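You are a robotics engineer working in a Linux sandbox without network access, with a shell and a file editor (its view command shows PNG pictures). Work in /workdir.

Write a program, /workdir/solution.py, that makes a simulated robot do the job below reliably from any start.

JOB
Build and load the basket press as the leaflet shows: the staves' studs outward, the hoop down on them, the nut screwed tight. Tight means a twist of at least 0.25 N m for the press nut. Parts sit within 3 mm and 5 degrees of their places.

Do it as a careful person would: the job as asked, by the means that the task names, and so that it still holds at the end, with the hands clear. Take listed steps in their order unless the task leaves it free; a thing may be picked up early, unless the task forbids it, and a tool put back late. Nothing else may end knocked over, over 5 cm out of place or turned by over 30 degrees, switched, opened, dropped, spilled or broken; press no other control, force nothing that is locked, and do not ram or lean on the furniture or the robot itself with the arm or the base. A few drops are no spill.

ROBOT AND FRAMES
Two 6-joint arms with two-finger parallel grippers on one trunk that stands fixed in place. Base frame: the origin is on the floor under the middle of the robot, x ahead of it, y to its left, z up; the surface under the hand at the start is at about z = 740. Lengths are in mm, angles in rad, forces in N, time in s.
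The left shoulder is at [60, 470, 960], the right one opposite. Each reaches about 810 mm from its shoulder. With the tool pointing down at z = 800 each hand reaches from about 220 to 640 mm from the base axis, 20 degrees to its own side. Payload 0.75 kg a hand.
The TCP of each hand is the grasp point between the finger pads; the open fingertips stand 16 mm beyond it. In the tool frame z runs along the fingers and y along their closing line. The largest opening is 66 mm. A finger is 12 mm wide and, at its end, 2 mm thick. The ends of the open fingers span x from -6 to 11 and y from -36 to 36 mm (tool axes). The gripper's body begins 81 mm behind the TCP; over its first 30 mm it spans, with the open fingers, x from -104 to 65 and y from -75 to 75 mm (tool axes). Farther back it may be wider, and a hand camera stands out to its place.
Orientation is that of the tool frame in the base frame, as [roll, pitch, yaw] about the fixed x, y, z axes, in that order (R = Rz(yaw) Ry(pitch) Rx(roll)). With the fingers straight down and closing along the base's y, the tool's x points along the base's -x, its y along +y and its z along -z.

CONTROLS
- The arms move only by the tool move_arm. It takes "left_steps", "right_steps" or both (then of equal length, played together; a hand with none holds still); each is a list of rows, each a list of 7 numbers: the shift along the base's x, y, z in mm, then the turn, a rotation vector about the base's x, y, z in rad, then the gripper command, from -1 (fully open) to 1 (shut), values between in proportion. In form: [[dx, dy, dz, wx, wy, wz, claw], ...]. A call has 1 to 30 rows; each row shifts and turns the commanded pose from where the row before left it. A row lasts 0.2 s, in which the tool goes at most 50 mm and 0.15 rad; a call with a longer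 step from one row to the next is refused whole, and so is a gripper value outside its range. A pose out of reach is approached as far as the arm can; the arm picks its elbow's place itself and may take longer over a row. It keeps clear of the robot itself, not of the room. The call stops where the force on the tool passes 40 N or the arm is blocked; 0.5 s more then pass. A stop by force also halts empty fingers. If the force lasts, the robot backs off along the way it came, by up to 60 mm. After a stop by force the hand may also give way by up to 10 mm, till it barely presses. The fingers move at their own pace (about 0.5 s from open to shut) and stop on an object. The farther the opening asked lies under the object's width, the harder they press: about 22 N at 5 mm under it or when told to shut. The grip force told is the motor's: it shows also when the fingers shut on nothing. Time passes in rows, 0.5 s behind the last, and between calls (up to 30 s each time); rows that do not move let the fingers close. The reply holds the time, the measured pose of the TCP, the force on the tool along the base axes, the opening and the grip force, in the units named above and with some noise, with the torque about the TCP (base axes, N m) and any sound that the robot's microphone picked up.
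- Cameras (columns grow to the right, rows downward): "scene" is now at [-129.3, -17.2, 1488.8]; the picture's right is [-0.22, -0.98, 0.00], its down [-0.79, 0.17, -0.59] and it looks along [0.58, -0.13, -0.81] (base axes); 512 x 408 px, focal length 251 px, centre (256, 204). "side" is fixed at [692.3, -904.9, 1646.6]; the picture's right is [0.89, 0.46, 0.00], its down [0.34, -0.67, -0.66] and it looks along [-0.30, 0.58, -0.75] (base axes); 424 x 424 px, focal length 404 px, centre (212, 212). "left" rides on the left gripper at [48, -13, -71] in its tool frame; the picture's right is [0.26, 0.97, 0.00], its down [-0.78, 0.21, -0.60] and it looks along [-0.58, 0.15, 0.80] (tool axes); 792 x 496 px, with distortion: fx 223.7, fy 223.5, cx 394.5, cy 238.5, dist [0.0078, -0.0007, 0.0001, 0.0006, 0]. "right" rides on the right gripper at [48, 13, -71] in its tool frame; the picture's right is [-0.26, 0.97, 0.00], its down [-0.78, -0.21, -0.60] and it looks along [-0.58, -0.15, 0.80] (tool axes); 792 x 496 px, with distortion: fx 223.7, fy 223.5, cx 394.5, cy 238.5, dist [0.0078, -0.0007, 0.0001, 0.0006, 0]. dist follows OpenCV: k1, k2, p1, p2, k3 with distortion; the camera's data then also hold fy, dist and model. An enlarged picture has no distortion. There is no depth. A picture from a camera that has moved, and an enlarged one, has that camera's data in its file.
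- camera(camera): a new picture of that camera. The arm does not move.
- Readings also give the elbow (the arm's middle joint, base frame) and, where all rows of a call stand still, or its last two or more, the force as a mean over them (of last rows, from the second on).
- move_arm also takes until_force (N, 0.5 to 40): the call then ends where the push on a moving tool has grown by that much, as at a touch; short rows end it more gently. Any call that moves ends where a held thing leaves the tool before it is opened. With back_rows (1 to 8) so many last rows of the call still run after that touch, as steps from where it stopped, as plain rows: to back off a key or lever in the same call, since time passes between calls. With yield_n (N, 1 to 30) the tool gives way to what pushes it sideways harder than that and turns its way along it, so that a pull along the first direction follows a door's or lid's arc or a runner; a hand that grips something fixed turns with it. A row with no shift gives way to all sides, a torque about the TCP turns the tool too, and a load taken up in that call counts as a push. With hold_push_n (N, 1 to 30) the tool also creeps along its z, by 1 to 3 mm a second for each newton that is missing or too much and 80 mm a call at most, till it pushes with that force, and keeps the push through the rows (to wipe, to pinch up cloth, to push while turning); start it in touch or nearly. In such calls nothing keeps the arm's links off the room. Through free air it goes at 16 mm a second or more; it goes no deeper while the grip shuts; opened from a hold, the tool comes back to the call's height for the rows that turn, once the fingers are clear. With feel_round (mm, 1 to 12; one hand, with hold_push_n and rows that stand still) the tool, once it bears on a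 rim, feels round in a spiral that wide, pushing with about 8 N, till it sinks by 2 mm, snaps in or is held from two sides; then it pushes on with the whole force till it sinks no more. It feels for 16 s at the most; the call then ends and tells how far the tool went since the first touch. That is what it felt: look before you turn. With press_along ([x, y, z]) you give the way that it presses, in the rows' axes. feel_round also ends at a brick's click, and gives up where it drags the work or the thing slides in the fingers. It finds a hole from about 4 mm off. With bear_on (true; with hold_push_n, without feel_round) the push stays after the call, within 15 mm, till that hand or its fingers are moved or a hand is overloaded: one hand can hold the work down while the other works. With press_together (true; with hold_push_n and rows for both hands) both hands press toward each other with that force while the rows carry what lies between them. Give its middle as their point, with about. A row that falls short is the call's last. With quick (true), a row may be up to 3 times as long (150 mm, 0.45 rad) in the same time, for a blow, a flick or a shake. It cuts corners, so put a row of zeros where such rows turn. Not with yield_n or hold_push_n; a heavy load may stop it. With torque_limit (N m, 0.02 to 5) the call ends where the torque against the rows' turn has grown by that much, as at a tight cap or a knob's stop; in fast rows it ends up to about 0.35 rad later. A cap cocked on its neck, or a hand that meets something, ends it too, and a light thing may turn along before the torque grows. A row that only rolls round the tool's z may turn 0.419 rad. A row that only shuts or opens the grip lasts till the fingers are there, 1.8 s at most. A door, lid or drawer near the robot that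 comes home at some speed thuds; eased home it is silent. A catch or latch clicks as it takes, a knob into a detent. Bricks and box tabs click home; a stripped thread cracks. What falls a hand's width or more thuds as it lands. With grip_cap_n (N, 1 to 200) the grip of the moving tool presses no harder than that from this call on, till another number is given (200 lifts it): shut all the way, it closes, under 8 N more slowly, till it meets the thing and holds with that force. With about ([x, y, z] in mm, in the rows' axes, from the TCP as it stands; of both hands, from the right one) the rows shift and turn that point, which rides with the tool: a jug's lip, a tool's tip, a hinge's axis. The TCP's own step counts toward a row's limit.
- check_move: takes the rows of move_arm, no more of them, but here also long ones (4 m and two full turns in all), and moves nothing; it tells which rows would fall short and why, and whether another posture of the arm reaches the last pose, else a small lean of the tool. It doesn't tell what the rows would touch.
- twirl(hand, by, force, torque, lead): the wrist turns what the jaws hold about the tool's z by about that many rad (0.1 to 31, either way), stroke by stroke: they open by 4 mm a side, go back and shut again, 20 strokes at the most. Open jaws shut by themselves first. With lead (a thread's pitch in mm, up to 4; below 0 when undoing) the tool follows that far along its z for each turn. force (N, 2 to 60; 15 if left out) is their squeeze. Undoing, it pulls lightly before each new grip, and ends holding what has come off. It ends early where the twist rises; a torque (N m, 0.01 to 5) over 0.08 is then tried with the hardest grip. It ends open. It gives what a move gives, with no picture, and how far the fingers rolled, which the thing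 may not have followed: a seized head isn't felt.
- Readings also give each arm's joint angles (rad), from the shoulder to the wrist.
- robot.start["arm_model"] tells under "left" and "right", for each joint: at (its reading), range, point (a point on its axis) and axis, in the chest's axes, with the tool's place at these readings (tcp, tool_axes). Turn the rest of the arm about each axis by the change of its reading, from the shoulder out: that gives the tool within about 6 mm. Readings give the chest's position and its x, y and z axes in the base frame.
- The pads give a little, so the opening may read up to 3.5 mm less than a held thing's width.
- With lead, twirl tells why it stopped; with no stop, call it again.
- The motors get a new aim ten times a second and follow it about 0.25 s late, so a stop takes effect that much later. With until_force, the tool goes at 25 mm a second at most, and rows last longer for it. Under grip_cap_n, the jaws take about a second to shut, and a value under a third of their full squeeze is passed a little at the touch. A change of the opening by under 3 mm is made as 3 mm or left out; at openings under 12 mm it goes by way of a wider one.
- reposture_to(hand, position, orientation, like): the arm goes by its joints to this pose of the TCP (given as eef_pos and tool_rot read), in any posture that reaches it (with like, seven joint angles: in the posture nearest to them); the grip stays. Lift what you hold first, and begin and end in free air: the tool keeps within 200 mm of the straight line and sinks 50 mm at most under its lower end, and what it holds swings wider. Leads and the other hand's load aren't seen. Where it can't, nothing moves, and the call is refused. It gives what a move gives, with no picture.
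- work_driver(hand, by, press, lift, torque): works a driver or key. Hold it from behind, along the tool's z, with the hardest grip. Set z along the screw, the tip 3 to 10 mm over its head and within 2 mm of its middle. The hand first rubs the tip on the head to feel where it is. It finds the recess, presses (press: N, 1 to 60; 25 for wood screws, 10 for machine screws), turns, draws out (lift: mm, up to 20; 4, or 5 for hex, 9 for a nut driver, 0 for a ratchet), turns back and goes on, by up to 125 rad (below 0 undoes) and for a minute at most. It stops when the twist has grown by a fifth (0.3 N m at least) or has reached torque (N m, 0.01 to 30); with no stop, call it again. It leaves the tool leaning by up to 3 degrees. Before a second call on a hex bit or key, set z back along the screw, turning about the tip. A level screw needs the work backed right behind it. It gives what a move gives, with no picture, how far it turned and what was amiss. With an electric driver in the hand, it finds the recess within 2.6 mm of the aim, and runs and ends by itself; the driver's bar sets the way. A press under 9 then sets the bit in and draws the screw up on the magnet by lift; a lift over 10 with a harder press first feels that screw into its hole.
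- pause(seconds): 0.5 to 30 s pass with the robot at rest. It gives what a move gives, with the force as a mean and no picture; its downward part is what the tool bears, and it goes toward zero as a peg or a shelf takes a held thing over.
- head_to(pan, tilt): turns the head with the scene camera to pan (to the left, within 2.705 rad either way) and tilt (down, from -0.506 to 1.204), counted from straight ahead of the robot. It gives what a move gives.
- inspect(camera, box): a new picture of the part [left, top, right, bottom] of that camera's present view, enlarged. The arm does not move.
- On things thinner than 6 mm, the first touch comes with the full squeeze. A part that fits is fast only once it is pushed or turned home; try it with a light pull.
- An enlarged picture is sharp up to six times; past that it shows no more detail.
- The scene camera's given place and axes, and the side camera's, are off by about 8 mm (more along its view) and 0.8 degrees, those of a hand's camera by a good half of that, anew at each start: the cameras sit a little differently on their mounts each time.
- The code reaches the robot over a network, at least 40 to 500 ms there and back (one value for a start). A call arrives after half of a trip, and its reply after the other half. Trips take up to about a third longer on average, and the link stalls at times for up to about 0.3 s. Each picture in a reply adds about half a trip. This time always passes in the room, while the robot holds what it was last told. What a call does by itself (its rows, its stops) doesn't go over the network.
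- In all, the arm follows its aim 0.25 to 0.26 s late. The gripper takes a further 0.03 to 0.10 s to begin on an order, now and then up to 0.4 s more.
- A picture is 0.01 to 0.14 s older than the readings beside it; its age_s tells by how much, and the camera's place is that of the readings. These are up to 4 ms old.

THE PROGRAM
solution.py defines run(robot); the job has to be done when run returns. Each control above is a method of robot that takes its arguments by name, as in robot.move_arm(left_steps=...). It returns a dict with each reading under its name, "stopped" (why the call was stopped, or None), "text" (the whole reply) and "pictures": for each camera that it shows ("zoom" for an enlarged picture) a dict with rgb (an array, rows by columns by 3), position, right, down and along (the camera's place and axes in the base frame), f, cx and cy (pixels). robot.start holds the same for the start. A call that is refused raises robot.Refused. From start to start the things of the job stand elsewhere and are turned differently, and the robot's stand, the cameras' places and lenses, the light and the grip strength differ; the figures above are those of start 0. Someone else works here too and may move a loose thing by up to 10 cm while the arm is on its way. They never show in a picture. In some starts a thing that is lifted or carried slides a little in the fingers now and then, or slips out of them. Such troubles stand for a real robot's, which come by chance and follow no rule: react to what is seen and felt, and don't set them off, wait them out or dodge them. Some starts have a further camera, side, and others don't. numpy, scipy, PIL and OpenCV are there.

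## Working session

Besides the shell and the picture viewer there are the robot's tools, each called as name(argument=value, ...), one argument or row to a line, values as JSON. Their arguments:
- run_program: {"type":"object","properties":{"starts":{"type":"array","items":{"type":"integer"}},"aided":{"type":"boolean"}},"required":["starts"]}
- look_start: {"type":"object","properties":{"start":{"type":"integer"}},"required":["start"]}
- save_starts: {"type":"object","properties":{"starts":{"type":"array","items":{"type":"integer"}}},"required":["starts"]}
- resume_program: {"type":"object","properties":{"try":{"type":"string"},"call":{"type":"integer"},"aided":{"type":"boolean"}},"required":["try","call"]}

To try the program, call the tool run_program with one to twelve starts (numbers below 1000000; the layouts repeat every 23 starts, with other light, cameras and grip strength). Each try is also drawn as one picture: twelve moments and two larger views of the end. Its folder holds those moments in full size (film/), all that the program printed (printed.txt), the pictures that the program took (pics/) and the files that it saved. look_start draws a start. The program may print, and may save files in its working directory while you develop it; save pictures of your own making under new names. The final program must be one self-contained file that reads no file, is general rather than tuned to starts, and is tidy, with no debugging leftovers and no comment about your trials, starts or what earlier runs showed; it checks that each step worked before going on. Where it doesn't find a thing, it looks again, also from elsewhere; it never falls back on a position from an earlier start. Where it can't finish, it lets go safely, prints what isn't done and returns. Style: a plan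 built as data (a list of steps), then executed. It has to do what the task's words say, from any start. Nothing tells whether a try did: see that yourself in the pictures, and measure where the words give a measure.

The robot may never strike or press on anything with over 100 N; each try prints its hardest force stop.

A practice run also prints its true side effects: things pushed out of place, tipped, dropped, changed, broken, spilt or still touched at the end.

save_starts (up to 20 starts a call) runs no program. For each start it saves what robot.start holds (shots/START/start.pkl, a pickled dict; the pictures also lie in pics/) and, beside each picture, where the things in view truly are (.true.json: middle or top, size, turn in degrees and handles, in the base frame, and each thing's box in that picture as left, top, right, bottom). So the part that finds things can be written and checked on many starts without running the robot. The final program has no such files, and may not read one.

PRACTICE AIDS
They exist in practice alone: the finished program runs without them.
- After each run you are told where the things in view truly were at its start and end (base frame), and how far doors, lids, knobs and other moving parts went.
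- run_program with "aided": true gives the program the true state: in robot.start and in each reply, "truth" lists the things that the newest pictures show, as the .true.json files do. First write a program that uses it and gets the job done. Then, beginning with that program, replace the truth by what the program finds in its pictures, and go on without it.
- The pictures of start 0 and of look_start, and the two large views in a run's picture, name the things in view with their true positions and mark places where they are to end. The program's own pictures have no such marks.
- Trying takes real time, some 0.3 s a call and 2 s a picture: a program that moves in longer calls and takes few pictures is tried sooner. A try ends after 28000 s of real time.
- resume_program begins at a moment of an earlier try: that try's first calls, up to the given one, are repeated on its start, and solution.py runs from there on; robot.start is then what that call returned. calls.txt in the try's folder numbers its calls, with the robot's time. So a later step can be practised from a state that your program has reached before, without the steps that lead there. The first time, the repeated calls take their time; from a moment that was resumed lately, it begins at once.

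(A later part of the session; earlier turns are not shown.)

run_program(
  starts=[161,162,163,164],
)

```text
start 161: the program ran to its end; ended at 1821 s after 892 calls; force stops 0; side effects: none; picture: runs/064_start161/film.png
truly, at the start (base frame, mm): oak stave middle [308.0, 195.0, 792.0], turned -113.0 degrees; oak stave middle [306.0, 292.0, 792.0], turned 86.0 degrees; oak stave middle [524.0, -270.0, 792.0], turned 156.0 degrees; oak stave middle [520.0, -189.0, 792.0], turned 50.0 degrees; oak stave middle [243.0, 203.0, 792.0], turned -15.0 degrees; oak stave middle [534.0, 56.0, 792.0], turned 10.0 degrees; oak stave middle [232.0, -227.0, 792.0], turned -170.0 degrees; oak stave middle [468.0, -326.0, 792.0], turned 54.0 degrees; iron hoop middle [488.0, -524.0, 748.0], turned -27.0 degrees; pomace parcel middle [456.0, -104.0, 780.0], turned 126.0 degrees; half board middle [280.0, -364.0, 753.0], turned -55.0 degrees; press block middle [271.0, -708.0, 753.0], turned 79.0 degrees; pomace parcel middle [312.0, 92.0, 780.0], turned -75.0 degrees; half board middle [259.0, -561.0, 753.0], turned -21.0 degrees; press block middle [419.0, -699.0, 753.0], turned -32.0 degrees; press nut middle [236.0, -14.0, 756.0], turned 87.0 degrees
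truly, at the end (base frame, mm): oak stave middle [338.0, -158.0, 842.0], turned -135.0 degrees; oak stave middle [380.0, -260.0, 842.0], turned 0.0 degrees; oak stave middle [423.0, -242.0, 842.0], turned 45.0 degrees; oak stave middle [440.0, -200.0, 842.0], turned 90.0 degrees; oak stave middle [321.0, -200.0, 842.0], turned -90.0 degrees; oak stave middle [338.0, -242.0, 842.0], turned -45.0 degrees; oak stave middle [380.0, -141.0, 842.0], turned 180.0 degrees; oak stave middle [422.0, -158.0, 842.0], turned 135.0 degrees; iron hoop middle [381.0, -199.0, 872.0], turned -90.0 degrees; pomace parcel middle [352.0, -200.0, 830.0], turned 90.0 degrees; half board middle [355.0, -200.0, 883.0], turned 90.0 degrees; press block middle [380.0, -221.0, 895.0], turned 89.0 degrees; pomace parcel middle [408.0, -199.0, 830.0], turned -89.0 degrees; half board middle [407.0, -200.0, 883.0], turned -90.0 degrees; press block middle [380.0, -179.0, 895.0], turned -89.0 degrees; press nut middle [380.0, -200.0, 924.0], turned 17.0 degrees
Trouble: the block has left the fingers
Trouble: the right arm was stopped on its way: stopped in row 5 (right hand): the held thing left the tool; the commanded pose is now the measured one
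The press is built and the nut is tight.

start 162: the program ran to its end; ended at 1581 s after 683 calls; force stops 0; side effects: none; picture: runs/064_start162/film.png
truly, at the start (base frame, mm): oak stave middle [272.0, 119.0, 792.0], turned 15.0 degrees; oak stave middle [280.0, -139.0, 792.0], turned 132.0 degrees; oak stave middle [336.0, 59.0, 792.0], turned 136.0 degrees; oak stave middle [387.0, -309.0, 792.0], turned 169.0 degrees; oak stave middle [214.0, 123.0, 792.0], turned 169.0 degrees; oak stave middle [564.0, 208.0, 792.0], turned -133.0 degrees; oak stave middle [523.0, -47.0, 792.0], turned -25.0 degrees; oak stave middle [535.0, 47.0, 792.0], turned -98.0 degrees; iron hoop middle [438.0, -444.0, 748.0], turned 104.0 degrees; pomace parcel middle [435.0, -88.0, 780.0], turned -174.0 degrees; half board middle [235.0, -314.0, 753.0], turned -169.0 degrees; press block middle [260.0, -492.0, 753.0], turned -64.0 degrees; pomace parcel middle [290.0, 269.0, 780.0], turned -14.0 degrees; half board middle [492.0, -656.0, 753.0], turned -133.0 degrees; press block middle [242.0, -711.0, 753.0], turned -17.0 degrees; press nut middle [235.0, -53.0, 756.0], turned 75.0 degrees
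truly, at the end (base frame, mm): oak stave middle [422.0, -242.0, 842.0], turned 45.0 degrees; oak stave middle [439.0, -200.0, 842.0], turned 90.0 degrees; oak stave middle [380.0, -141.0, 842.0], turned -180.0 degrees; oak stave middle [422.0, -158.0, 842.0], turned 135.0 degrees; oak stave middle [338.0, -242.0, 842.0], turned -45.0 degrees; oak stave middle [338.0, -158.0, 842.0], turned -135.0 degrees; oak stave middle [380.0, -259.0, 842.0], turned 0.0 degrees; oak stave middle [321.0, -200.0, 842.0], turned -90.0 degrees; iron hoop middle [381.0, -199.0, 872.0], turned 90.0 degrees; pomace parcel middle [408.0, -199.0, 830.0], turned -90.0 degrees; half board middle [354.0, -200.0, 883.0], turned 90.0 degrees; press block middle [380.0, -221.0, 895.0], turned -90.0 degrees; pomace parcel middle [353.0, -201.0, 830.0], turned 90.0 degrees; half board middle [406.0, -199.0, 883.0], turned -90.0 degrees; press block middle [380.0, -179.0, 895.0], turned -90.0 degrees; press nut middle [380.0, -200.0, 924.0], turned 19.0 degrees
The press is built and the nut is tight.

start 163: the program ran to its end; ended at 1376 s after 678 calls; force stops 0; side effects: none; picture: runs/064_start163/film.png
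truly, at the start (base frame, mm): oak stave middle [526.0, -136.0, 792.0], turned -91.0 degrees; oak stave middle [277.0, -167.0, 792.0], turned -70.0 degrees; oak stave middle [291.0, -299.0, 792.0], turned 4.0 degrees; oak stave middle [580.0, -49.0, 792.0], turned -110.0 degrees; oak stave middle [698.0, 110.0, 792.0], turned 126.0 degrees; oak stave middle [598.0, -263.0, 792.0], turned -117.0 degrees; oak stave middle [463.0, 213.0, 792.0], turned -68.0 degrees; oak stave middle [320.0, -135.0, 792.0], turned 103.0 degrees; iron hoop middle [530.0, -430.0, 748.0], turned 88.0 degrees; pomace parcel middle [338.0, -25.0, 780.0], turned -84.0 degrees; half board middle [300.0, -380.0, 753.0], turned -103.0 degrees; press block middle [532.0, -581.0, 753.0], turned 88.0 degrees; pomace parcel middle [310.0, 216.0, 780.0], turned -96.0 degrees; half board middle [394.0, -552.0, 753.0], turned -108.0 degrees; press block middle [453.0, -714.0, 753.0], turned -121.0 degrees; press nut middle [260.0, 55.0, 756.0], turned -123.0 degrees
truly, at the end (base frame, mm): oak stave middle [472.0, -208.0, 842.0], turned 135.0 degrees; oak stave middle [430.0, -191.0, 842.0], turned -180.0 degrees; oak stave middle [471.0, -292.0, 842.0], turned 45.0 degrees; oak stave middle [429.0, -309.0, 842.0], turned 0.0 degrees; oak stave middle [389.0, -292.0, 842.0], turned -45.0 degrees; oak stave middle [388.0, -208.0, 842.0], turned -135.0 degrees; oak stave middle [370.0, -250.0, 842.0], turned -90.0 degrees; oak stave middle [489.0, -250.0, 842.0], turned 90.0 degrees; iron hoop middle [430.0, -248.0, 872.0], turned 91.0 degrees; pomace parcel middle [458.0, -250.0, 830.0], turned -90.0 degrees; half board middle [405.0, -250.0, 883.0], turned 90.0 degrees; press block middle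 [429.0, -230.0, 895.0], turned -91.0 degrees; pomace parcel middle [403.0, -250.0, 830.0], turned 90.0 degrees; half board middle [456.0, -250.0, 883.0], turned -90.0 degrees; press block middle [430.0, -272.0, 895.0], turned 90.0 degrees; press nut middle [430.0, -250.0, 924.0], turned -161.0 degrees
The press is built and the nut is tight.

start 164: the program ran to its end; ended at 1574 s after 780 calls; force stops 0; side effects: none; picture: runs/064_start164/film.png
truly, at the start (base frame, mm): oak stave middle [636.0, -87.0, 792.0], turned -159.0 degrees; oak stave middle [552.0, -137.0, 792.0], turned -20.0 degrees; oak stave middle [718.0, 104.0, 792.0], turned -14.0 degrees; oak stave middle [619.0, -295.0, 792.0], turned 135.0 degrees; oak stave middle [593.0, -183.0, 792.0], turned -168.0 degrees; oak stave middle [607.0, 16.0, 792.0], turned 102.0 degrees; oak stave middle [372.0, 128.0, 792.0], turned 5.0 degrees; oak stave middle [361.0, -287.0, 792.0], turned -100.0 degrees; iron hoop middle [585.0, -495.0, 748.0], turned -83.0 degrees; pomace parcel middle [338.0, 46.0, 780.0], turned -137.0 degrees; half board middle [389.0, -430.0, 753.0], turned -8.0 degrees; press block middle [397.0, -719.0, 753.0], turned 83.0 degrees; pomace parcel middle [419.0, 215.0, 780.0], turned -57.0 degrees; half board middle [409.0, -570.0, 753.0], turned 153.0 degrees; press block middle [506.0, -718.0, 753.0], turned 39.0 degrees; press nut middle [377.0, -117.0, 756.0], turned -89.0 degrees
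truly, at the end (base frame, mm): oak stave middle [438.0, -208.0, 842.0], turned -135.0 degrees; oak stave middle [522.0, -292.0, 842.0], turned 45.0 degrees; oak stave middle [438.0, -292.0, 842.0], turned -45.0 degrees; oak stave middle [480.0, -191.0, 842.0], turned -180.0 degrees; oak stave middle [522.0, -208.0, 842.0], turned 135.0 degrees; oak stave middle [421.0, -250.0, 842.0], turned -90.0 degrees; oak stave middle [480.0, -310.0, 842.0], turned 0.0 degrees; oak stave middle [540.0, -250.0, 842.0], turned 90.0 degrees; iron hoop middle [480.0, -251.0, 872.0], turned -90.0 degrees; pomace parcel middle [508.0, -251.0, 830.0], turned -90.0 degrees; half board middle [507.0, -250.0, 883.0], turned -90.0 degrees; press block middle [480.0, -228.0, 895.0], turned 87.0 degrees; pomace parcel middle [454.0, -250.0, 830.0], turned 90.0 degrees; half board middle [455.0, -250.0, 883.0], turned 90.0 degrees; press block middle [480.0, -271.0, 895.0], turned -90.0 degrees; press nut middle [480.0, -250.0, 924.0], turned -11.0 degrees
The press is built and the nut is tight.
```

View /workdir/runs/064_start161/film.png

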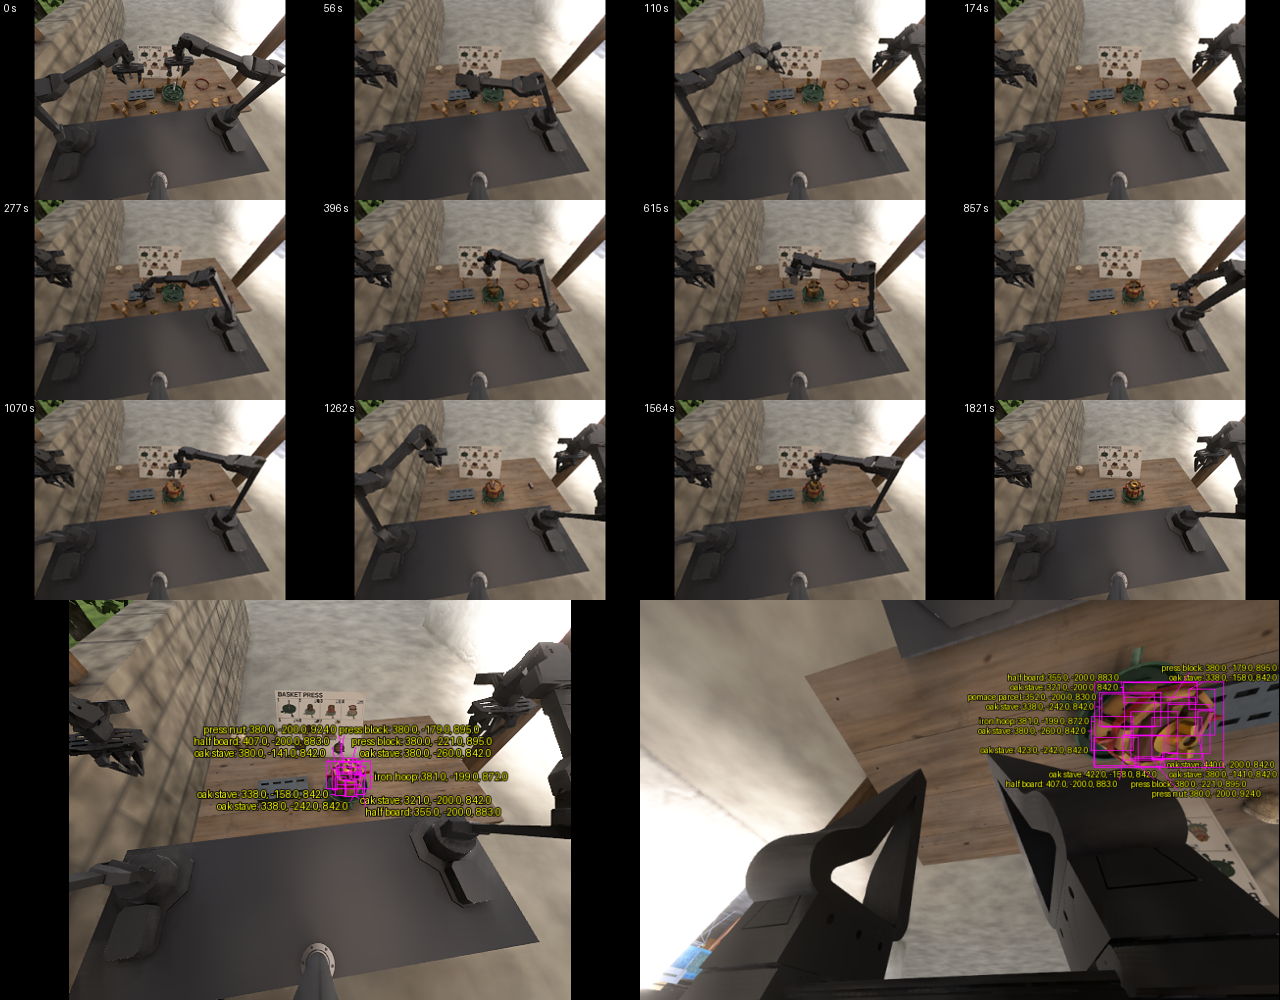

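```bash
cd /workdir; ls runs/064_start161 | head; tail -5 runs/064_start161/calls.txt; cat runs/064_start161/printed.txt
```

```text
calls.txt
film
film.png
pics
printed.txt
solution.py
888 1809.1 s move_arm
889 1810.5 s move_arm
890 1812.7 s move_arm
891 1819.5 s move_arm
892 1821.2 s move_arm
Trouble: the block has left the fingers
Trouble: the right arm was stopped on its way: stopped in row 5 (right hand): the held thing left the tool; the commanded pose is now the measured one
The press is built and the nut is tight.
```

run_program(
  starts=[165,166,168,180],
)

```text
start 165: the program ran to its end; ended at 2084 s after 895 calls; force stops 0; side effects: none; picture: runs/065_start165/film.png
truly, at the start (base frame, mm): oak stave middle [555.0, 30.0, 792.0], turned -64.0 degrees; oak stave middle [414.0, -272.0, 792.0], turned -86.0 degrees; oak stave middle [538.0, -91.0, 792.0], turned -174.0 degrees; oak stave middle [268.0, 246.0, 792.0], turned -174.0 degrees; oak stave middle [330.0, -55.0, 799.0], turned 64.0 degrees; oak stave middle [268.0, 36.0, 792.0], turned 170.0 degrees; oak stave middle [555.0, 249.0, 792.0], turned -59.0 degrees; oak stave middle [482.0, -265.0, 792.0], turned -47.0 degrees; iron hoop middle [438.0, -461.0, 748.0], turned -88.0 degrees; pomace parcel middle [455.0, -40.0, 780.0], turned 148.0 degrees; half board middle [258.0, -217.0, 753.0], turned 56.0 degrees; press block middle [460.0, -648.0, 753.0], turned -52.0 degrees; pomace parcel middle [330.0, 221.0, 780.0], turned -102.0 degrees; half board middle [284.0, -375.0, 753.0], turned -116.0 degrees; press block middle [238.0, -484.0, 753.0], turned 48.0 degrees; press nut middle [239.0, 126.0, 756.0], turned 1.0 degrees
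truly, at the end (base frame, mm): oak stave middle [321.0, -150.0, 842.0], turned -90.0 degrees; oak stave middle [380.0, -91.0, 842.0], turned -180.0 degrees; oak stave middle [338.0, -108.0, 842.0], turned -135.0 degrees; oak stave middle [380.0, -209.0, 842.0], turned 0.0 degrees; oak stave middle [422.0, -192.0, 842.0], turned 45.0 degrees; oak stave middle [440.0, -150.0, 842.0], turned 90.0 degrees; oak stave middle [338.0, -192.0, 842.0], turned -45.0 degrees; oak stave middle [422.0, -108.0, 842.0], turned 135.0 degrees; iron hoop middle [379.0, -150.0, 872.0], turned -90.0 degrees; pomace parcel middle [409.0, -150.0, 830.0], turned -91.0 degrees; half board middle [353.0, -151.0, 883.0], turned 90.0 degrees; press block middle [381.0, -129.0, 895.0], turned -91.0 degrees; pomace parcel middle [353.0, -148.0, 830.0], turned 90.0 degrees; half board middle [406.0, -150.0, 883.0], turned -90.0 degrees; press block middle [380.0, -171.0, 895.0], turned -90.0 degrees; press nut middle [380.0, -150.0, 924.0], turned 106.0 degrees
Trouble: the stave has shifted too far in the fingers
Trouble: the left arm was stopped on its way: stopped in row 5 (left hand): the held thing left the tool; the commanded pose is now the measured one
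Trouble: the stave has left the fingers
The press is built and the nut is tight.

start 166: the program ran to its end; ended at 1646 s after 773 calls; force stops 0; side effects: none; picture: runs/065_start166/film.png
truly, at the start (base frame, mm): oak stave middle [517.0, 59.0, 792.0], turned -14.0 degrees; oak stave middle [641.0, 70.0, 792.0], turned -61.0 degrees; oak stave middle [364.0, 219.0, 792.0], turned 129.0 degrees; oak stave middle [432.0, 77.0, 792.0], turned 24.0 degrees; oak stave middle [641.0, 157.0, 792.0], turned 97.0 degrees; oak stave middle [457.0, 426.0, 792.0], turned 97.0 degrees; oak stave middle [632.0, 255.0, 792.0], turned -66.0 degrees; oak stave middle [311.0, 55.0, 792.0], turned -108.0 degrees; iron hoop middle [534.0, -230.0, 748.0], turned 71.0 degrees; pomace parcel middle [268.0, -99.0, 780.0], turned 99.0 degrees; half board middle [286.0, -230.0, 753.0], turned -34.0 degrees; press block middle [357.0, -571.0, 753.0], turned 177.0 degrees; pomace parcel middle [283.0, 246.0, 780.0], turned -61.0 degrees; half board middle [381.0, -396.0, 753.0], turned 103.0 degrees; press block middle [604.0, -442.0, 753.0], turned 108.0 degrees; press nut middle [292.0, 133.0, 756.0], turned -70.0 degrees
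truly, at the end (base frame, mm): oak stave middle [371.0, -50.0, 842.0], turned -90.0 degrees; oak stave middle [430.0, -109.0, 842.0], turned 0.0 degrees; oak stave middle [472.0, -92.0, 842.0], turned 45.0 degrees; oak stave middle [430.0, 9.0, 842.0], turned 180.0 degrees; oak stave middle [388.0, -92.0, 842.0], turned -45.0 degrees; oak stave middle [472.0, -8.0, 842.0], turned 135.0 degrees; oak stave middle [388.0, -8.0, 842.0], turned -135.0 degrees; oak stave middle [490.0, -50.0, 842.0], turned 90.0 degrees; iron hoop middle [430.0, -50.0, 872.0], turned 90.0 degrees; pomace parcel middle [458.0, -50.0, 830.0], turned -90.0 degrees; half board middle [405.0, -49.0, 883.0], turned 90.0 degrees; press block middle [430.0, -73.0, 895.0], turned 90.0 degrees; pomace parcel middle [403.0, -48.0, 830.0], turned 90.0 degrees; half board middle [457.0, -50.0, 883.0], turned -90.0 degrees; press block middle [431.0, -28.0, 895.0], turned 90.0 degrees; press nut middle [430.0, -50.0, 924.0], turned -130.0 degrees
The press is built and the nut is tight.

start 168: the program ran to its end; ended at 2179 s after 1046 calls; force stops 0; side effects: none; picture: runs/065_start168/film.png
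truly, at the start (base frame, mm): oak stave middle [530.0, -31.0, 792.0], turned 18.0 degrees; oak stave middle [297.0, 250.0, 792.0], turned -34.0 degrees; oak stave middle [447.0, 371.0, 792.0], turned 88.0 degrees; oak stave middle [562.0, -132.0, 792.0], turned -13.0 degrees; oak stave middle [551.0, 300.0, 792.0], turned 162.0 degrees; oak stave middle [458.0, 20.0, 792.0], turned 162.0 degrees; oak stave middle [511.0, 23.0, 792.0], turned 112.0 degrees; oak stave middle [391.0, 253.0, 792.0], turned 48.0 degrees; iron hoop middle [630.0, -387.0, 748.0], turned 134.0 degrees; pomace parcel middle [312.0, 157.0, 780.0], turned -35.0 degrees; half board middle [357.0, -282.0, 753.0], turned -94.0 degrees; press block middle [273.0, -424.0, 753.0], turned -134.0 degrees; pomace parcel middle [273.0, 342.0, 780.0], turned -106.0 degrees; half board middle [437.0, -418.0, 753.0], turned 52.0 degrees; press block middle [263.0, -212.0, 753.0], turned 49.0 degrees; press nut middle [274.0, -13.0, 756.0], turned 86.0 degrees
truly, at the end (base frame, mm): oak stave middle [430.0, -41.0, 842.0], turned 180.0 degrees; oak stave middle [371.0, -100.0, 842.0], turned -90.0 degrees; oak stave middle [473.0, -142.0, 842.0], turned 45.0 degrees; oak stave middle [489.0, -100.0, 842.0], turned 90.0 degrees; oak stave middle [430.0, -160.0, 842.0], turned 0.0 degrees; oak stave middle [388.0, -58.0, 842.0], turned -135.0 degrees; oak stave middle [388.0, -142.0, 842.0], turned -45.0 degrees; oak stave middle [472.0, -58.0, 842.0], turned 135.0 degrees; iron hoop middle [430.0, -100.0, 872.0], turned -89.0 degrees; pomace parcel middle [404.0, -98.0, 830.0], turned 90.0 degrees; half board middle [456.0, -100.0, 883.0], turned -90.0 degrees; press block middle [429.0, -78.0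, 895.0], turned -90.0 degrees; pomace parcel middle [459.0, -99.0, 830.0], turned -90.0 degrees; half board middle [405.0, -100.0, 883.0], turned 90.0 degrees; press block middle [430.0, -121.0, 895.0], turned -90.0 degrees; press nut middle [430.0, -100.0, 924.0], turned 19.0 degrees
The press is built and the nut is tight.

start 180: the program ran to its end; ended at 1415 s after 677 calls; force stops 0; side effects: none; picture: runs/065_start180/film.png
truly, at the start (base frame, mm): oak stave middle [383.0, 140.0, 792.0], turned 139.0 degrees; oak stave middle [600.0, 146.0, 792.0], turned -170.0 degrees; oak stave middle [599.0, -194.0, 792.0], turned -3.0 degrees; oak stave middle [256.0, -93.0, 792.0], turned 167.0 degrees; oak stave middle [453.0, -78.0, 792.0], turned 125.0 degrees; oak stave middle [285.0, 220.0, 792.0], turned -47.0 degrees; oak stave middle [307.0, 130.0, 792.0], turned -34.0 degrees; oak stave middle [279.0, -165.0, 792.0], turned -59.0 degrees; iron hoop middle [527.0, -373.0, 748.0], turned 63.0 degrees; pomace parcel middle [577.0, -94.0, 780.0], turned 150.0 degrees; half board middle [312.0, -277.0, 753.0], turned -74.0 degrees; press block middle [457.0, -678.0, 753.0], turned -85.0 degrees; pomace parcel middle [299.0, 27.0, 780.0], turned -153.0 degrees; half board middle [296.0, -525.0, 753.0], turned 72.0 degrees; press block middle [362.0, -630.0, 753.0], turned 98.0 degrees; press nut middle [328.0, -91.0, 756.0], turned -4.0 degrees
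truly, at the end (base frame, mm): oak stave middle [370.0, -200.0, 842.0], turned -90.0 degrees; oak stave middle [388.0, -242.0, 842.0], turned -45.0 degrees; oak stave middle [472.0, -242.0, 842.0], turned 45.0 degrees; oak stave middle [430.0, -141.0, 842.0], turned -180.0 degrees; oak stave middle [472.0, -158.0, 842.0], turned 135.0 degrees; oak stave middle [430.0, -259.0, 842.0], turned 0.0 degrees; oak stave middle [388.0, -158.0, 842.0], turned -135.0 degrees; oak stave middle [489.0, -200.0, 842.0], turned 90.0 degrees; iron hoop middle [430.0, -199.0, 872.0], turned -90.0 degrees; pomace parcel middle [402.0, -199.0, 830.0], turned 89.0 degrees; half board middle [456.0, -199.0, 883.0], turned -90.0 degrees; press block middle [430.0, -178.0, 895.0], turned 91.0 degrees; pomace parcel middle [458.0, -200.0, 830.0], turned -91.0 degrees; half board middle [405.0, -199.0, 883.0], turned 90.0 degrees; press block middle [430.0, -222.0, 895.0], turned 90.0 degrees; press nut middle [430.0, -200.0, 924.0], turned -159.0 degrees
The press is built and the nut is tight.
```

```bash
cd /workdir; for s in 169 160 156 175; do echo $s; awk '/fill parcel/{p=1} /fill stave/{p=0} p' runs/063_start$s/log.txt | grep -E "^==|off |sits" | cut -c1-150; done; grep -n "def press_shape" -A16 core.py
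```

```text
169
== 117 parcel 1 left from [326. 188. 740.] to [453. -51. 790.] more 0 cost 1.5 w 36.4 pad [-15.   0.  71.] lean 30 swivel 0.00 0 1.7s
      off [-4.1 14.5 23.8 -0.6  2.9  0.4] held [-1.4 -1.1 -7.2 -0.2  2.4  0. ] w 36.2 F [-5.3  6.3 -1.6]
      off [-1.1 -1.5  7.2 -0.3  0.3  0. ] held [-1.4 -1.4 -6.8 -0.3  2.5  0. ] w 36.2 F [0.5 0.2 0. ]
      off [-1.1 -1.   0.1 -0.1 -0.1 -0.2] held [-1.7 -1.3 -7.3 -0.3  2.2 -0. ] w 36.2 F [-2.4  4.3  3.3]
      off [-0.9 -0.3  8.7  0.1 -0.3 -0.1] held [-1.4 -1.5 -7.2 -0.4  1.9  0.1] w 36.2 F [ 0.1 -0.6 -4.2]
      off [ 0.9  0.1  0.3 -0.   0.1  0.2] held [-1.3 -1.2 -7.5 -0.4  2.1  0.1] w 36.2 F [0.1 0.2 2. ]
      sits True [1.1 0.3 0.  0.  0.  0.3]
== 149 parcel 0 left from [280. 310. 739.] to [398. -51. 790.] more 0 cost 2.1 w 36.4 pad [15.  0. 71.] lean 30 swivel 0.00 0 2.3s
      off [-0.  15.9 31.6  0.1 -0.3  0. ] held [0.5 1.  0.3 0.5 0.2 0. ] w 36.2 F [-3.   3.3 -2.1]
      off [0.4 0.  9.  0.  0.1 0.3] held [ 0.4  0.7 -0.   0.3  0.3  0. ] w 36.2 F [ 1.1 -0.2  0.2]
      off [ 0.5  0.2 -0.1 -0.1 -1.   0.3] held [ 1.6  0.9 -3.2  0.5 -1.2  0.1] w 36.2 F [-1.5  2.8  3.7]
      sits True [1.1 0.2 0.  0.  0.  0.3]
160
== 117 parcel 1 right from [ 303. -210.  740.] to [ 461. -154.  790.] more 0 cost 1.5 w 36.4 pad [15.  0. 71.] lean 30 swivel 0.00 0 4.2s
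      off [-0.  17.3 33.5  0.3 -0.4  0.3] held [ 1.9  0.1  0.4  0.  -0.2  0. ] w 36.3 F [ 0.8  0.6 -0.3]
      off [-0.1 -1.2  9.   0.1  0.6  0.1] held [ 1.4 -0.3  0.2 -0.   0.7  0.1] w 36.3 F [0.6 1.3 0.3]
      off [1.  0.4 0.3 0.4 0.1 0.1] held [ 1.5 -0.2  0.2  0.1  0.9  0. ] w 36.3 F [-3.6 -2.2  1.5]
      sits True [ 1.2 -0.3  0.   0.   0.  -0.1]
== 141 parcel 0 right from [312. 129. 739.] to [ 406. -154.  790.] more 0 cost 2.0 w 36.4 pad [-15.   0.  71.] lean 30 swivel 0.00 0 2.0s
      off [-2.3 16.8 33.  -0.1  0.7  0. ] held [-0.5 -0.9 -0.7 -0.6 -0.1 -0.2] w 36.3 F [1.1 0.9 0.5]
      off [ 1.  -0.3  8.6 -0.1 -0.1  0.3] held [-0.3 -1.  -0.9 -0.6 -0.1 -0.1] w 36.3 F [ 1.4  0.3 -0.9]
      off [ 0.5  0.6 -0.1 -0.  -0.4  0.1] held [-0.4 -0.8 -1.  -0.5 -0.2 -0.2] w 36.3 F [ 0.5 -0.4  4. ]
      sits True [-0.1  0.5  0.   0.   0.  -0.1]
156
== 147 parcel 1 right from [ 277. -165.  740.] to [ 459. -151.  790.] more 0 cost 1.5 w 36.4 pad [15.  0. 71.] lean 30 swivel 0.00 0 1.2s
      off [ 1.2 16.2 29.9  0.1  0.2  0.2] held [-1.   0.1  0.1 -0.   0.8  0.2] w 36.2 F [ 1.3  0.9 -0.8]
      off [ 0.2 -0.7  9.6 -0.  -0.2 -0.1] held [-1.   0.1  0.4  0.   1.   0. ] w 36.2 F [ 0.2 -0.3 -0.7]
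      off [-0.4  0.7  0.6  0.1 -0.3  0.2] held [-0.5 -0.4  0.3 -0.3  0.6  0.5] w 36.2 F [ 0.  -1.2  2.4]
      sits True [-0.1  0.5  0.   0.   0.  -0.1]
== 173 parcel 0 left from [356. 294. 738.] to [280. 120. 740.] more 1 cost 3.3 w 36.4 pad [ 0.  0. 71.] lean 1 swivel 0.00 0 2.3s
== 191 parcel 0 right from [281. 122. 741.] to [ 404. -151.  790.] more 0 cost 1.6 w 36.4 pad [15.  0. 71.] lean 30 swivel 0.00 0 1.0s
      off [ 4.1 14.8 25.7 -0.5 -3.6  0.3] held [ 5.3  0.  -6.6  0.2 -4.5  0.3] w 36.2 F [0.3 0.1 0. ]
      off [-1.7  0.8  6.6  0.2  0.4  0.4] held [ 6.3 -0.6 -6.1  0.1 -4.5  0.5] w 36.2 F [-4.5 -5.2 -1.6]
      off [ 0.1  0.4  0.9 -0.2 -1.6  0.2] held [ 7.4 -0.6 -5.4 -0.1 -6.4  0.5] w 36.2 F [1.4 2.4 5.9]
      sits True [-0.7  0.4  0.   0.   0.  -0.2]
175
== 103 parcel 1 right from [323. 125. 740.] to [ 461. -151.  790.] more 0 cost 1.5 w 36.4 pad [15.  0. 71.] lean 30 swivel 0.00 0 1.0s
      off [ 1.  14.3 31.5  0.2 -0.2  0.1] held [-0.3  0.2  0.8  0.4 -0.2 -0.1] w 36.4 F [ 5.5  2.4 -3.2]
      off [-0.1 -1.1  7.9 -0.4  0.3 -0. ] held [-0.1 -0.2  0.7  0.1  0.2  0. ] w 36.4 F [ 0.2 -0.1 -0.6]
      off [-1.2 -0.7  0.2  0.1  0.1  0. ] held [ 0.1 -0.3  0.5  0.1  0.2  0. ] w 36.4 F [-1.6 -1.6  4.4]
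      off [-0.  -1.6  6.6  0.1 -0.1 -0. ] held [-0.6  0.2  0.9  0.4  0.4 -0.1] w 36.4 F [ 1.1  0.1 -4.9]
      off [-0.6  0.1  0.1 -0.1  0.2  0.2] held [ 0.2 -0.5  0.6  0.   0.2  0.1] w 36.4 F [-0.6 -1.1  3. ]
      sits True [-0.9  0.2  0.   0.   0.   0.1]
== 132 parcel 0 left from [648.  80. 741.] to [360.  80. 740.] more 1 cost 9.8 w 36.4 pad [-15.   0.  76.] lean 50 swivel 0.67 4 4.1s
== 183 parcel 0 left from [631.  89. 740.] to [320. 120. 740.] more 1 cost 9.3 w 36.4 pad [-15.   0.  76.] lean 45 swivel 0.67 4 1.4s
== 235 parcel 0 left from [627.  88. 737.] to [360. 100. 740.] more 1 cost 7.8 w 36.4 pad [-15.   0.  71.] lean 45 swivel 0.44 0 2.1s
== 252 parcel 0 right from [360. 101. 739.] to [ 406. -151.  790.] more 0 cost 1.5 w 36.4 pad [-15.   0.  71.] lean 30 swivel 0.00 0 1.3s
      off [-1.2 19.4 31.8 -0.   0.3  0.1] held [-1.   0.5  1.1  0.2  0.9  0.1] w 36.4 F [-2.4 -1.7 -0.7]
      off [-0.8  0.1  7.9  0.1  0.3  0.4] held [-1.3  0.6  0.9  0.3  1.1  0.4] w 36.4 F [0.9 0.  0.2]
      off [-0.3  0.  -0.  -0.   0.1 -0.3] held [-1.5  0.6  1.   0.4  1.3  0.4] w 36.4 F [ 0.2 -1.9  5.2]
      sits True [-0.1 -0.1  0.   0.   0.  -0.3]
184:def press_shape():
185-    gusset = prism([(51.6, 18.4), (62.3, 18.4), (62.3, 25.8), (51.6, 21.37)], FLOOR, RING)
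186-    gusset = np.vstack([gusset, carry(turn("z", PI / 4), gusset * (1, -1, 1))])
187-    feet = around(cuboid(80.5, 117.3, -11.9, 11.9, 0, 6.5), 3)
188-    return Shape(wall(48.7, 51.6, FLOOR, RING, 8) + wall(62.3, 66.8, FLOOR, RING, 8) + around(gusset, 8)
189-                 + ring((86.8, FLOOR), (93.2, FLOOR), (95.8, 64), (90.5, 64), sides=40)
190-                 + [lathe((93.48, FLOOR), (60, 38), sides=40), lathe((6.95, FLOOR), (6.95, 98.7)),
191-                    lathe((7.1, 98.7), (7.1, SPINDLE - 2), (5.1, SPINDLE)),
192-                    cuboid(-5.6, 5.6, -48.7, 48.7, FLOOR, 61.5)] + feet,
193-                 3, feet + [lathe((60, 0), (97, 45), (97, RING), sides=16), cuboid(-118, -90, -7, 7, 38, 56),
194-                            lathe((7.3, RING), (7.3, SPINDLE), sides=12)])
195-
196-
197-def rack_shape():
198-    xs = [-115] + [55 * k + s for k in (-1.5, -0.5, 0.5, 1.5) for s in (-19, 19)] + [115]
199-    bars = [cuboid(-115, 115, a, b, 0, 23.7) for a, b in ((-55, -36), (-24, 24), (36, 55))]
200-    posts = [cuboid(a, b, y - 6, y + 6, 0, 23.7) for a, b in zip(xs[::2], xs[1::2]) for y in (-30, 30)]
```

View /workdir/runs/065_start168/film.png

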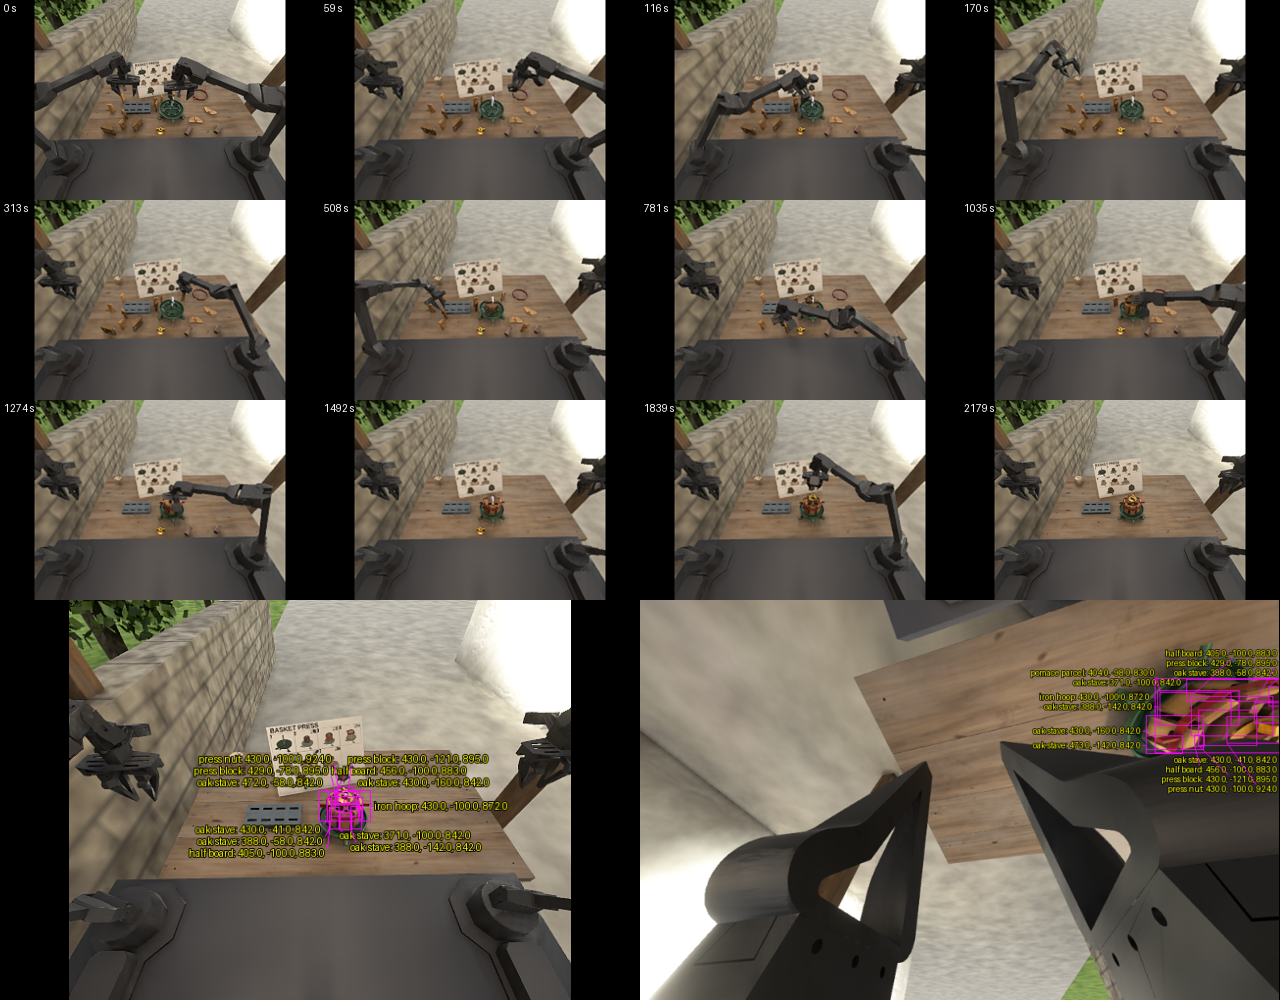

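run_program(
  starts=[167,173,181,182],
)

```text
start 167: the program ran to its end; ended at 1773 s after 880 calls; force stops 0; side effects: none; picture: runs/066_start167/film.png
truly, at the start (base frame, mm): oak stave middle [604.0, 101.0, 792.0], turned -113.0 degrees; oak stave middle [575.0, -106.0, 792.0], turned 119.0 degrees; oak stave middle [602.0, 299.0, 792.0], turned 23.0 degrees; oak stave middle [585.0, 157.0, 792.0], turned 156.0 degrees; oak stave middle [521.0, -22.0, 792.0], turned -165.0 degrees; oak stave middle [358.0, 74.0, 792.0], turned -165.0 degrees; oak stave middle [345.0, 134.0, 792.0], turned -134.0 degrees; oak stave middle [614.0, -173.0, 747.0], turned -107.0 degrees; iron hoop middle [510.0, -323.0, 748.0], turned -77.0 degrees; pomace parcel middle [336.0, -6.0, 780.0], turned 85.0 degrees; half board middle [365.0, -305.0, 753.0], turned -84.0 degrees; press block middle [254.0, -431.0, 753.0], turned -38.0 degrees; pomace parcel middle [348.0, 245.0, 780.0], turned 73.0 degrees; half board middle [345.0, -471.0, 753.0], turned -110.0 degrees; press block middle [582.0, -624.0, 753.0], turned 65.0 degrees; press nut middle [289.0, -241.0, 756.0], turned -87.0 degrees
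truly, at the end (base frame, mm): oak stave middle [370.0, -150.0, 842.0], turned -90.0 degrees; oak stave middle [430.0, -209.0, 842.0], turned 0.0 degrees; oak stave middle [472.0, -192.0, 842.0], turned 45.0 degrees; oak stave middle [388.0, -108.0, 842.0], turned -135.0 degrees; oak stave middle [472.0, -108.0, 842.0], turned 135.0 degrees; oak stave middle [490.0, -150.0, 842.0], turned 90.0 degrees; oak stave middle [430.0, -90.0, 842.0], turned 180.0 degrees; oak stave middle [388.0, -192.0, 842.0], turned -45.0 degrees; iron hoop middle [429.0, -150.0, 872.0], turned -90.0 degrees; pomace parcel middle [458.0, -150.0, 830.0], turned -90.0 degrees; half board middle [404.0, -150.0, 883.0], turned 90.0 degrees; press block middle [429.0, -128.0, 895.0], turned 90.0 degrees; pomace parcel middle [403.0, -151.0, 830.0], turned 89.0 degrees; half board middle [456.0, -150.0, 883.0], turned -90.0 degrees; press block middle [430.0, -172.0, 895.0], turned 89.0 degrees; press nut middle [430.0, -150.0, 924.0], turned 19.0 degrees
The press is built and the nut is tight.

start 173: the program ran to its end; ended at 1739 s after 788 calls; force stops 0; side effects: none; picture: runs/066_start173/film.png
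truly, at the start (base frame, mm): oak stave middle [450.0, 383.0, 792.0], turned -115.0 degrees; oak stave middle [638.0, 216.0, 792.0], turned -8.0 degrees; oak stave middle [357.0, 153.0, 792.0], turned -162.0 degrees; oak stave middle [569.0, -197.0, 792.0], turned -84.0 degrees; oak stave middle [584.0, 71.0, 792.0], turned -53.0 degrees; oak stave middle [662.0, -8.0, 792.0], turned 3.0 degrees; oak stave middle [433.0, 252.0, 792.0], turned 64.0 degrees; oak stave middle [629.0, 411.0, 792.0], turned -33.0 degrees; iron hoop middle [701.0, -367.0, 748.0], turned 121.0 degrees; pomace parcel middle [332.0, 29.0, 780.0], turned -161.0 degrees; half board middle [503.0, -304.0, 753.0], turned -41.0 degrees; press block middle [346.0, -293.0, 753.0], turned -163.0 degrees; pomace parcel middle [334.0, 277.0, 780.0], turned -118.0 degrees; half board middle [487.0, -544.0, 753.0], turned 37.0 degrees; press block middle [354.0, -407.0, 753.0], turned 56.0 degrees; press nut middle [376.0, -151.0, 756.0], turned 74.0 degrees
truly, at the end (base frame, mm): oak stave middle [480.0, 9.0, 842.0], turned -180.0 degrees; oak stave middle [438.0, -92.0, 842.0], turned -45.0 degrees; oak stave middle [522.0, -92.0, 842.0], turned 45.0 degrees; oak stave middle [438.0, -8.0, 842.0], turned -135.0 degrees; oak stave middle [420.0, -50.0, 842.0], turned -90.0 degrees; oak stave middle [539.0, -50.0, 842.0], turned 90.0 degrees; oak stave middle [522.0, -9.0, 842.0], turned 135.0 degrees; oak stave middle [480.0, -109.0, 842.0], turned 0.0 degrees; iron hoop middle [479.0, -51.0, 872.0], turned 90.0 degrees; pomace parcel middle [508.0, -49.0, 830.0], turned -90.0 degrees; half board middle [453.0, -50.0, 883.0], turned 90.0 degrees; press block middle [480.0, -28.0, 895.0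], turned 89.0 degrees; pomace parcel middle [453.0, -49.0, 830.0], turned 90.0 degrees; half board middle [505.0, -50.0, 883.0], turned -90.0 degrees; press block middle [479.0, -73.0, 895.0], turned -91.0 degrees; press nut middle [480.0, -50.0, 924.0], turned 78.0 degrees
Trouble: the stave cannot be brought to its place
The press is built and the nut is tight.

start 181: the program ran to its end; ended at 1373 s after 680 calls; force stops 0; side effects: none; picture: runs/066_start181/film.png
truly, at the start (base frame, mm): oak stave middle [429.0, -126.0, 792.0], turned -159.0 degrees; oak stave middle [557.0, -304.0, 792.0], turned 45.0 degrees; oak stave middle [318.0, -335.0, 792.0], turned -10.0 degrees; oak stave middle [270.0, -267.0, 792.0], turned -177.0 degrees; oak stave middle [303.0, 147.0, 792.0], turned -78.0 degrees; oak stave middle [579.0, 151.0, 792.0], turned -54.0 degrees; oak stave middle [343.0, 100.0, 792.0], turned -177.0 degrees; oak stave middle [305.0, 41.0, 792.0], turned -33.0 degrees; iron hoop middle [494.0, -444.0, 748.0], turned 175.0 degrees; pomace parcel middle [382.0, -42.0, 780.0], turned 91.0 degrees; half board middle [316.0, -537.0, 753.0], turned 2.0 degrees; press block middle [297.0, -743.0, 753.0], turned -117.0 degrees; pomace parcel middle [539.0, -178.0, 780.0], turned 153.0 degrees; half board middle [599.0, -695.0, 753.0], turned 29.0 degrees; press block middle [655.0, -525.0, 753.0], turned 67.0 degrees; press nut middle [273.0, -67.0, 756.0], turned 174.0 degrees
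truly, at the end (base frame, mm): oak stave middle [489.0, -250.0, 842.0], turned 90.0 degrees; oak stave middle [388.0, -208.0, 842.0], turned -135.0 degrees; oak stave middle [472.0, -292.0, 842.0], turned 45.0 degrees; oak stave middle [430.0, -191.0, 842.0], turned -180.0 degrees; oak stave middle [430.0, -310.0, 842.0], turned 0.0 degrees; oak stave middle [388.0, -292.0, 842.0], turned -45.0 degrees; oak stave middle [370.0, -251.0, 842.0], turned -90.0 degrees; oak stave middle [472.0, -209.0, 842.0], turned 135.0 degrees; iron hoop middle [429.0, -250.0, 872.0], turned -90.0 degrees; pomace parcel middle [457.0, -249.0, 830.0], turned -90.0 degrees; half board middle [457.0, -250.0, 883.0], turned -90.0 degrees; press block middle [429.0, -228.0, 895.0], turned -90.0 degrees; pomace parcel middle [402.0, -251.0, 830.0], turned 90.0 degrees; half board middle [404.0, -250.0, 883.0], turned 90.0 degrees; press block middle [430.0, -270.0, 895.0], turned -90.0 degrees; press nut middle [430.0, -250.0, 924.0], turned -159.0 degrees
The press is built and the nut is tight.

start 182: the program ran to its end; ended at 1620 s after 808 calls; force stops 0; side effects: none; picture: runs/066_start182/film.png
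truly, at the start (base frame, mm): oak stave middle [576.0, -97.0, 792.0], turned -21.0 degrees; oak stave middle [441.0, 319.0, 792.0], turned -60.0 degrees; oak stave middle [630.0, 220.0, 792.0], turned 69.0 degrees; oak stave middle [395.0, 274.0, 792.0], turned -103.0 degrees; oak stave middle [313.0, 62.0, 792.0], turned -171.0 degrees; oak stave middle [628.0, 73.0, 792.0], turned -27.0 degrees; oak stave middle [368.0, -6.0, 792.0], turned 67.0 degrees; oak stave middle [327.0, -60.0, 792.0], turned 76.0 degrees; iron hoop middle [531.0, -412.0, 748.0], turned 179.0 degrees; pomace parcel middle [330.0, 303.0, 780.0], turned 117.0 degrees; half board middle [307.0, -345.0, 753.0], turned -177.0 degrees; press block middle [257.0, -563.0, 753.0], turned -154.0 degrees; pomace parcel middle [328.0, 182.0, 780.0], turned -19.0 degrees; half board middle [282.0, -450.0, 753.0], turned -66.0 degrees; press block middle [419.0, -566.0, 753.0], turned -151.0 degrees; press nut middle [449.0, -288.0, 756.0], turned 54.0 degrees
truly, at the end (base frame, mm): oak stave middle [472.0, -108.0, 842.0], turned 135.0 degrees; oak stave middle [430.0, -210.0, 842.0], turned 0.0 degrees; oak stave middle [388.0, -193.0, 842.0], turned -45.0 degrees; oak stave middle [388.0, -108.0, 842.0], turned -135.0 degrees; oak stave middle [430.0, -91.0, 842.0], turned 180.0 degrees; oak stave middle [371.0, -150.0, 842.0], turned -90.0 degrees; oak stave middle [472.0, -192.0, 842.0], turned 45.0 degrees; oak stave middle [489.0, -150.0, 842.0], turned 90.0 degrees; iron hoop middle [429.0, -149.0, 872.0], turned 90.0 degrees; pomace parcel middle [401.0, -151.0, 830.0], turned 91.0 degrees; half board middle [404.0, -150.0, 883.0], turned 90.0 degrees; press block middle [431.0,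 -171.0, 895.0], turned 90.0 degrees; pomace parcel middle [458.0, -149.0, 830.0], turned -90.0 degrees; half board middle [456.0, -150.0, 883.0], turned -90.0 degrees; press block middle [430.0, -128.0, 895.0], turned 87.0 degrees; press nut middle [430.0, -150.0, 924.0], turned 50.0 degrees
The press is built and the nut is tight.
```

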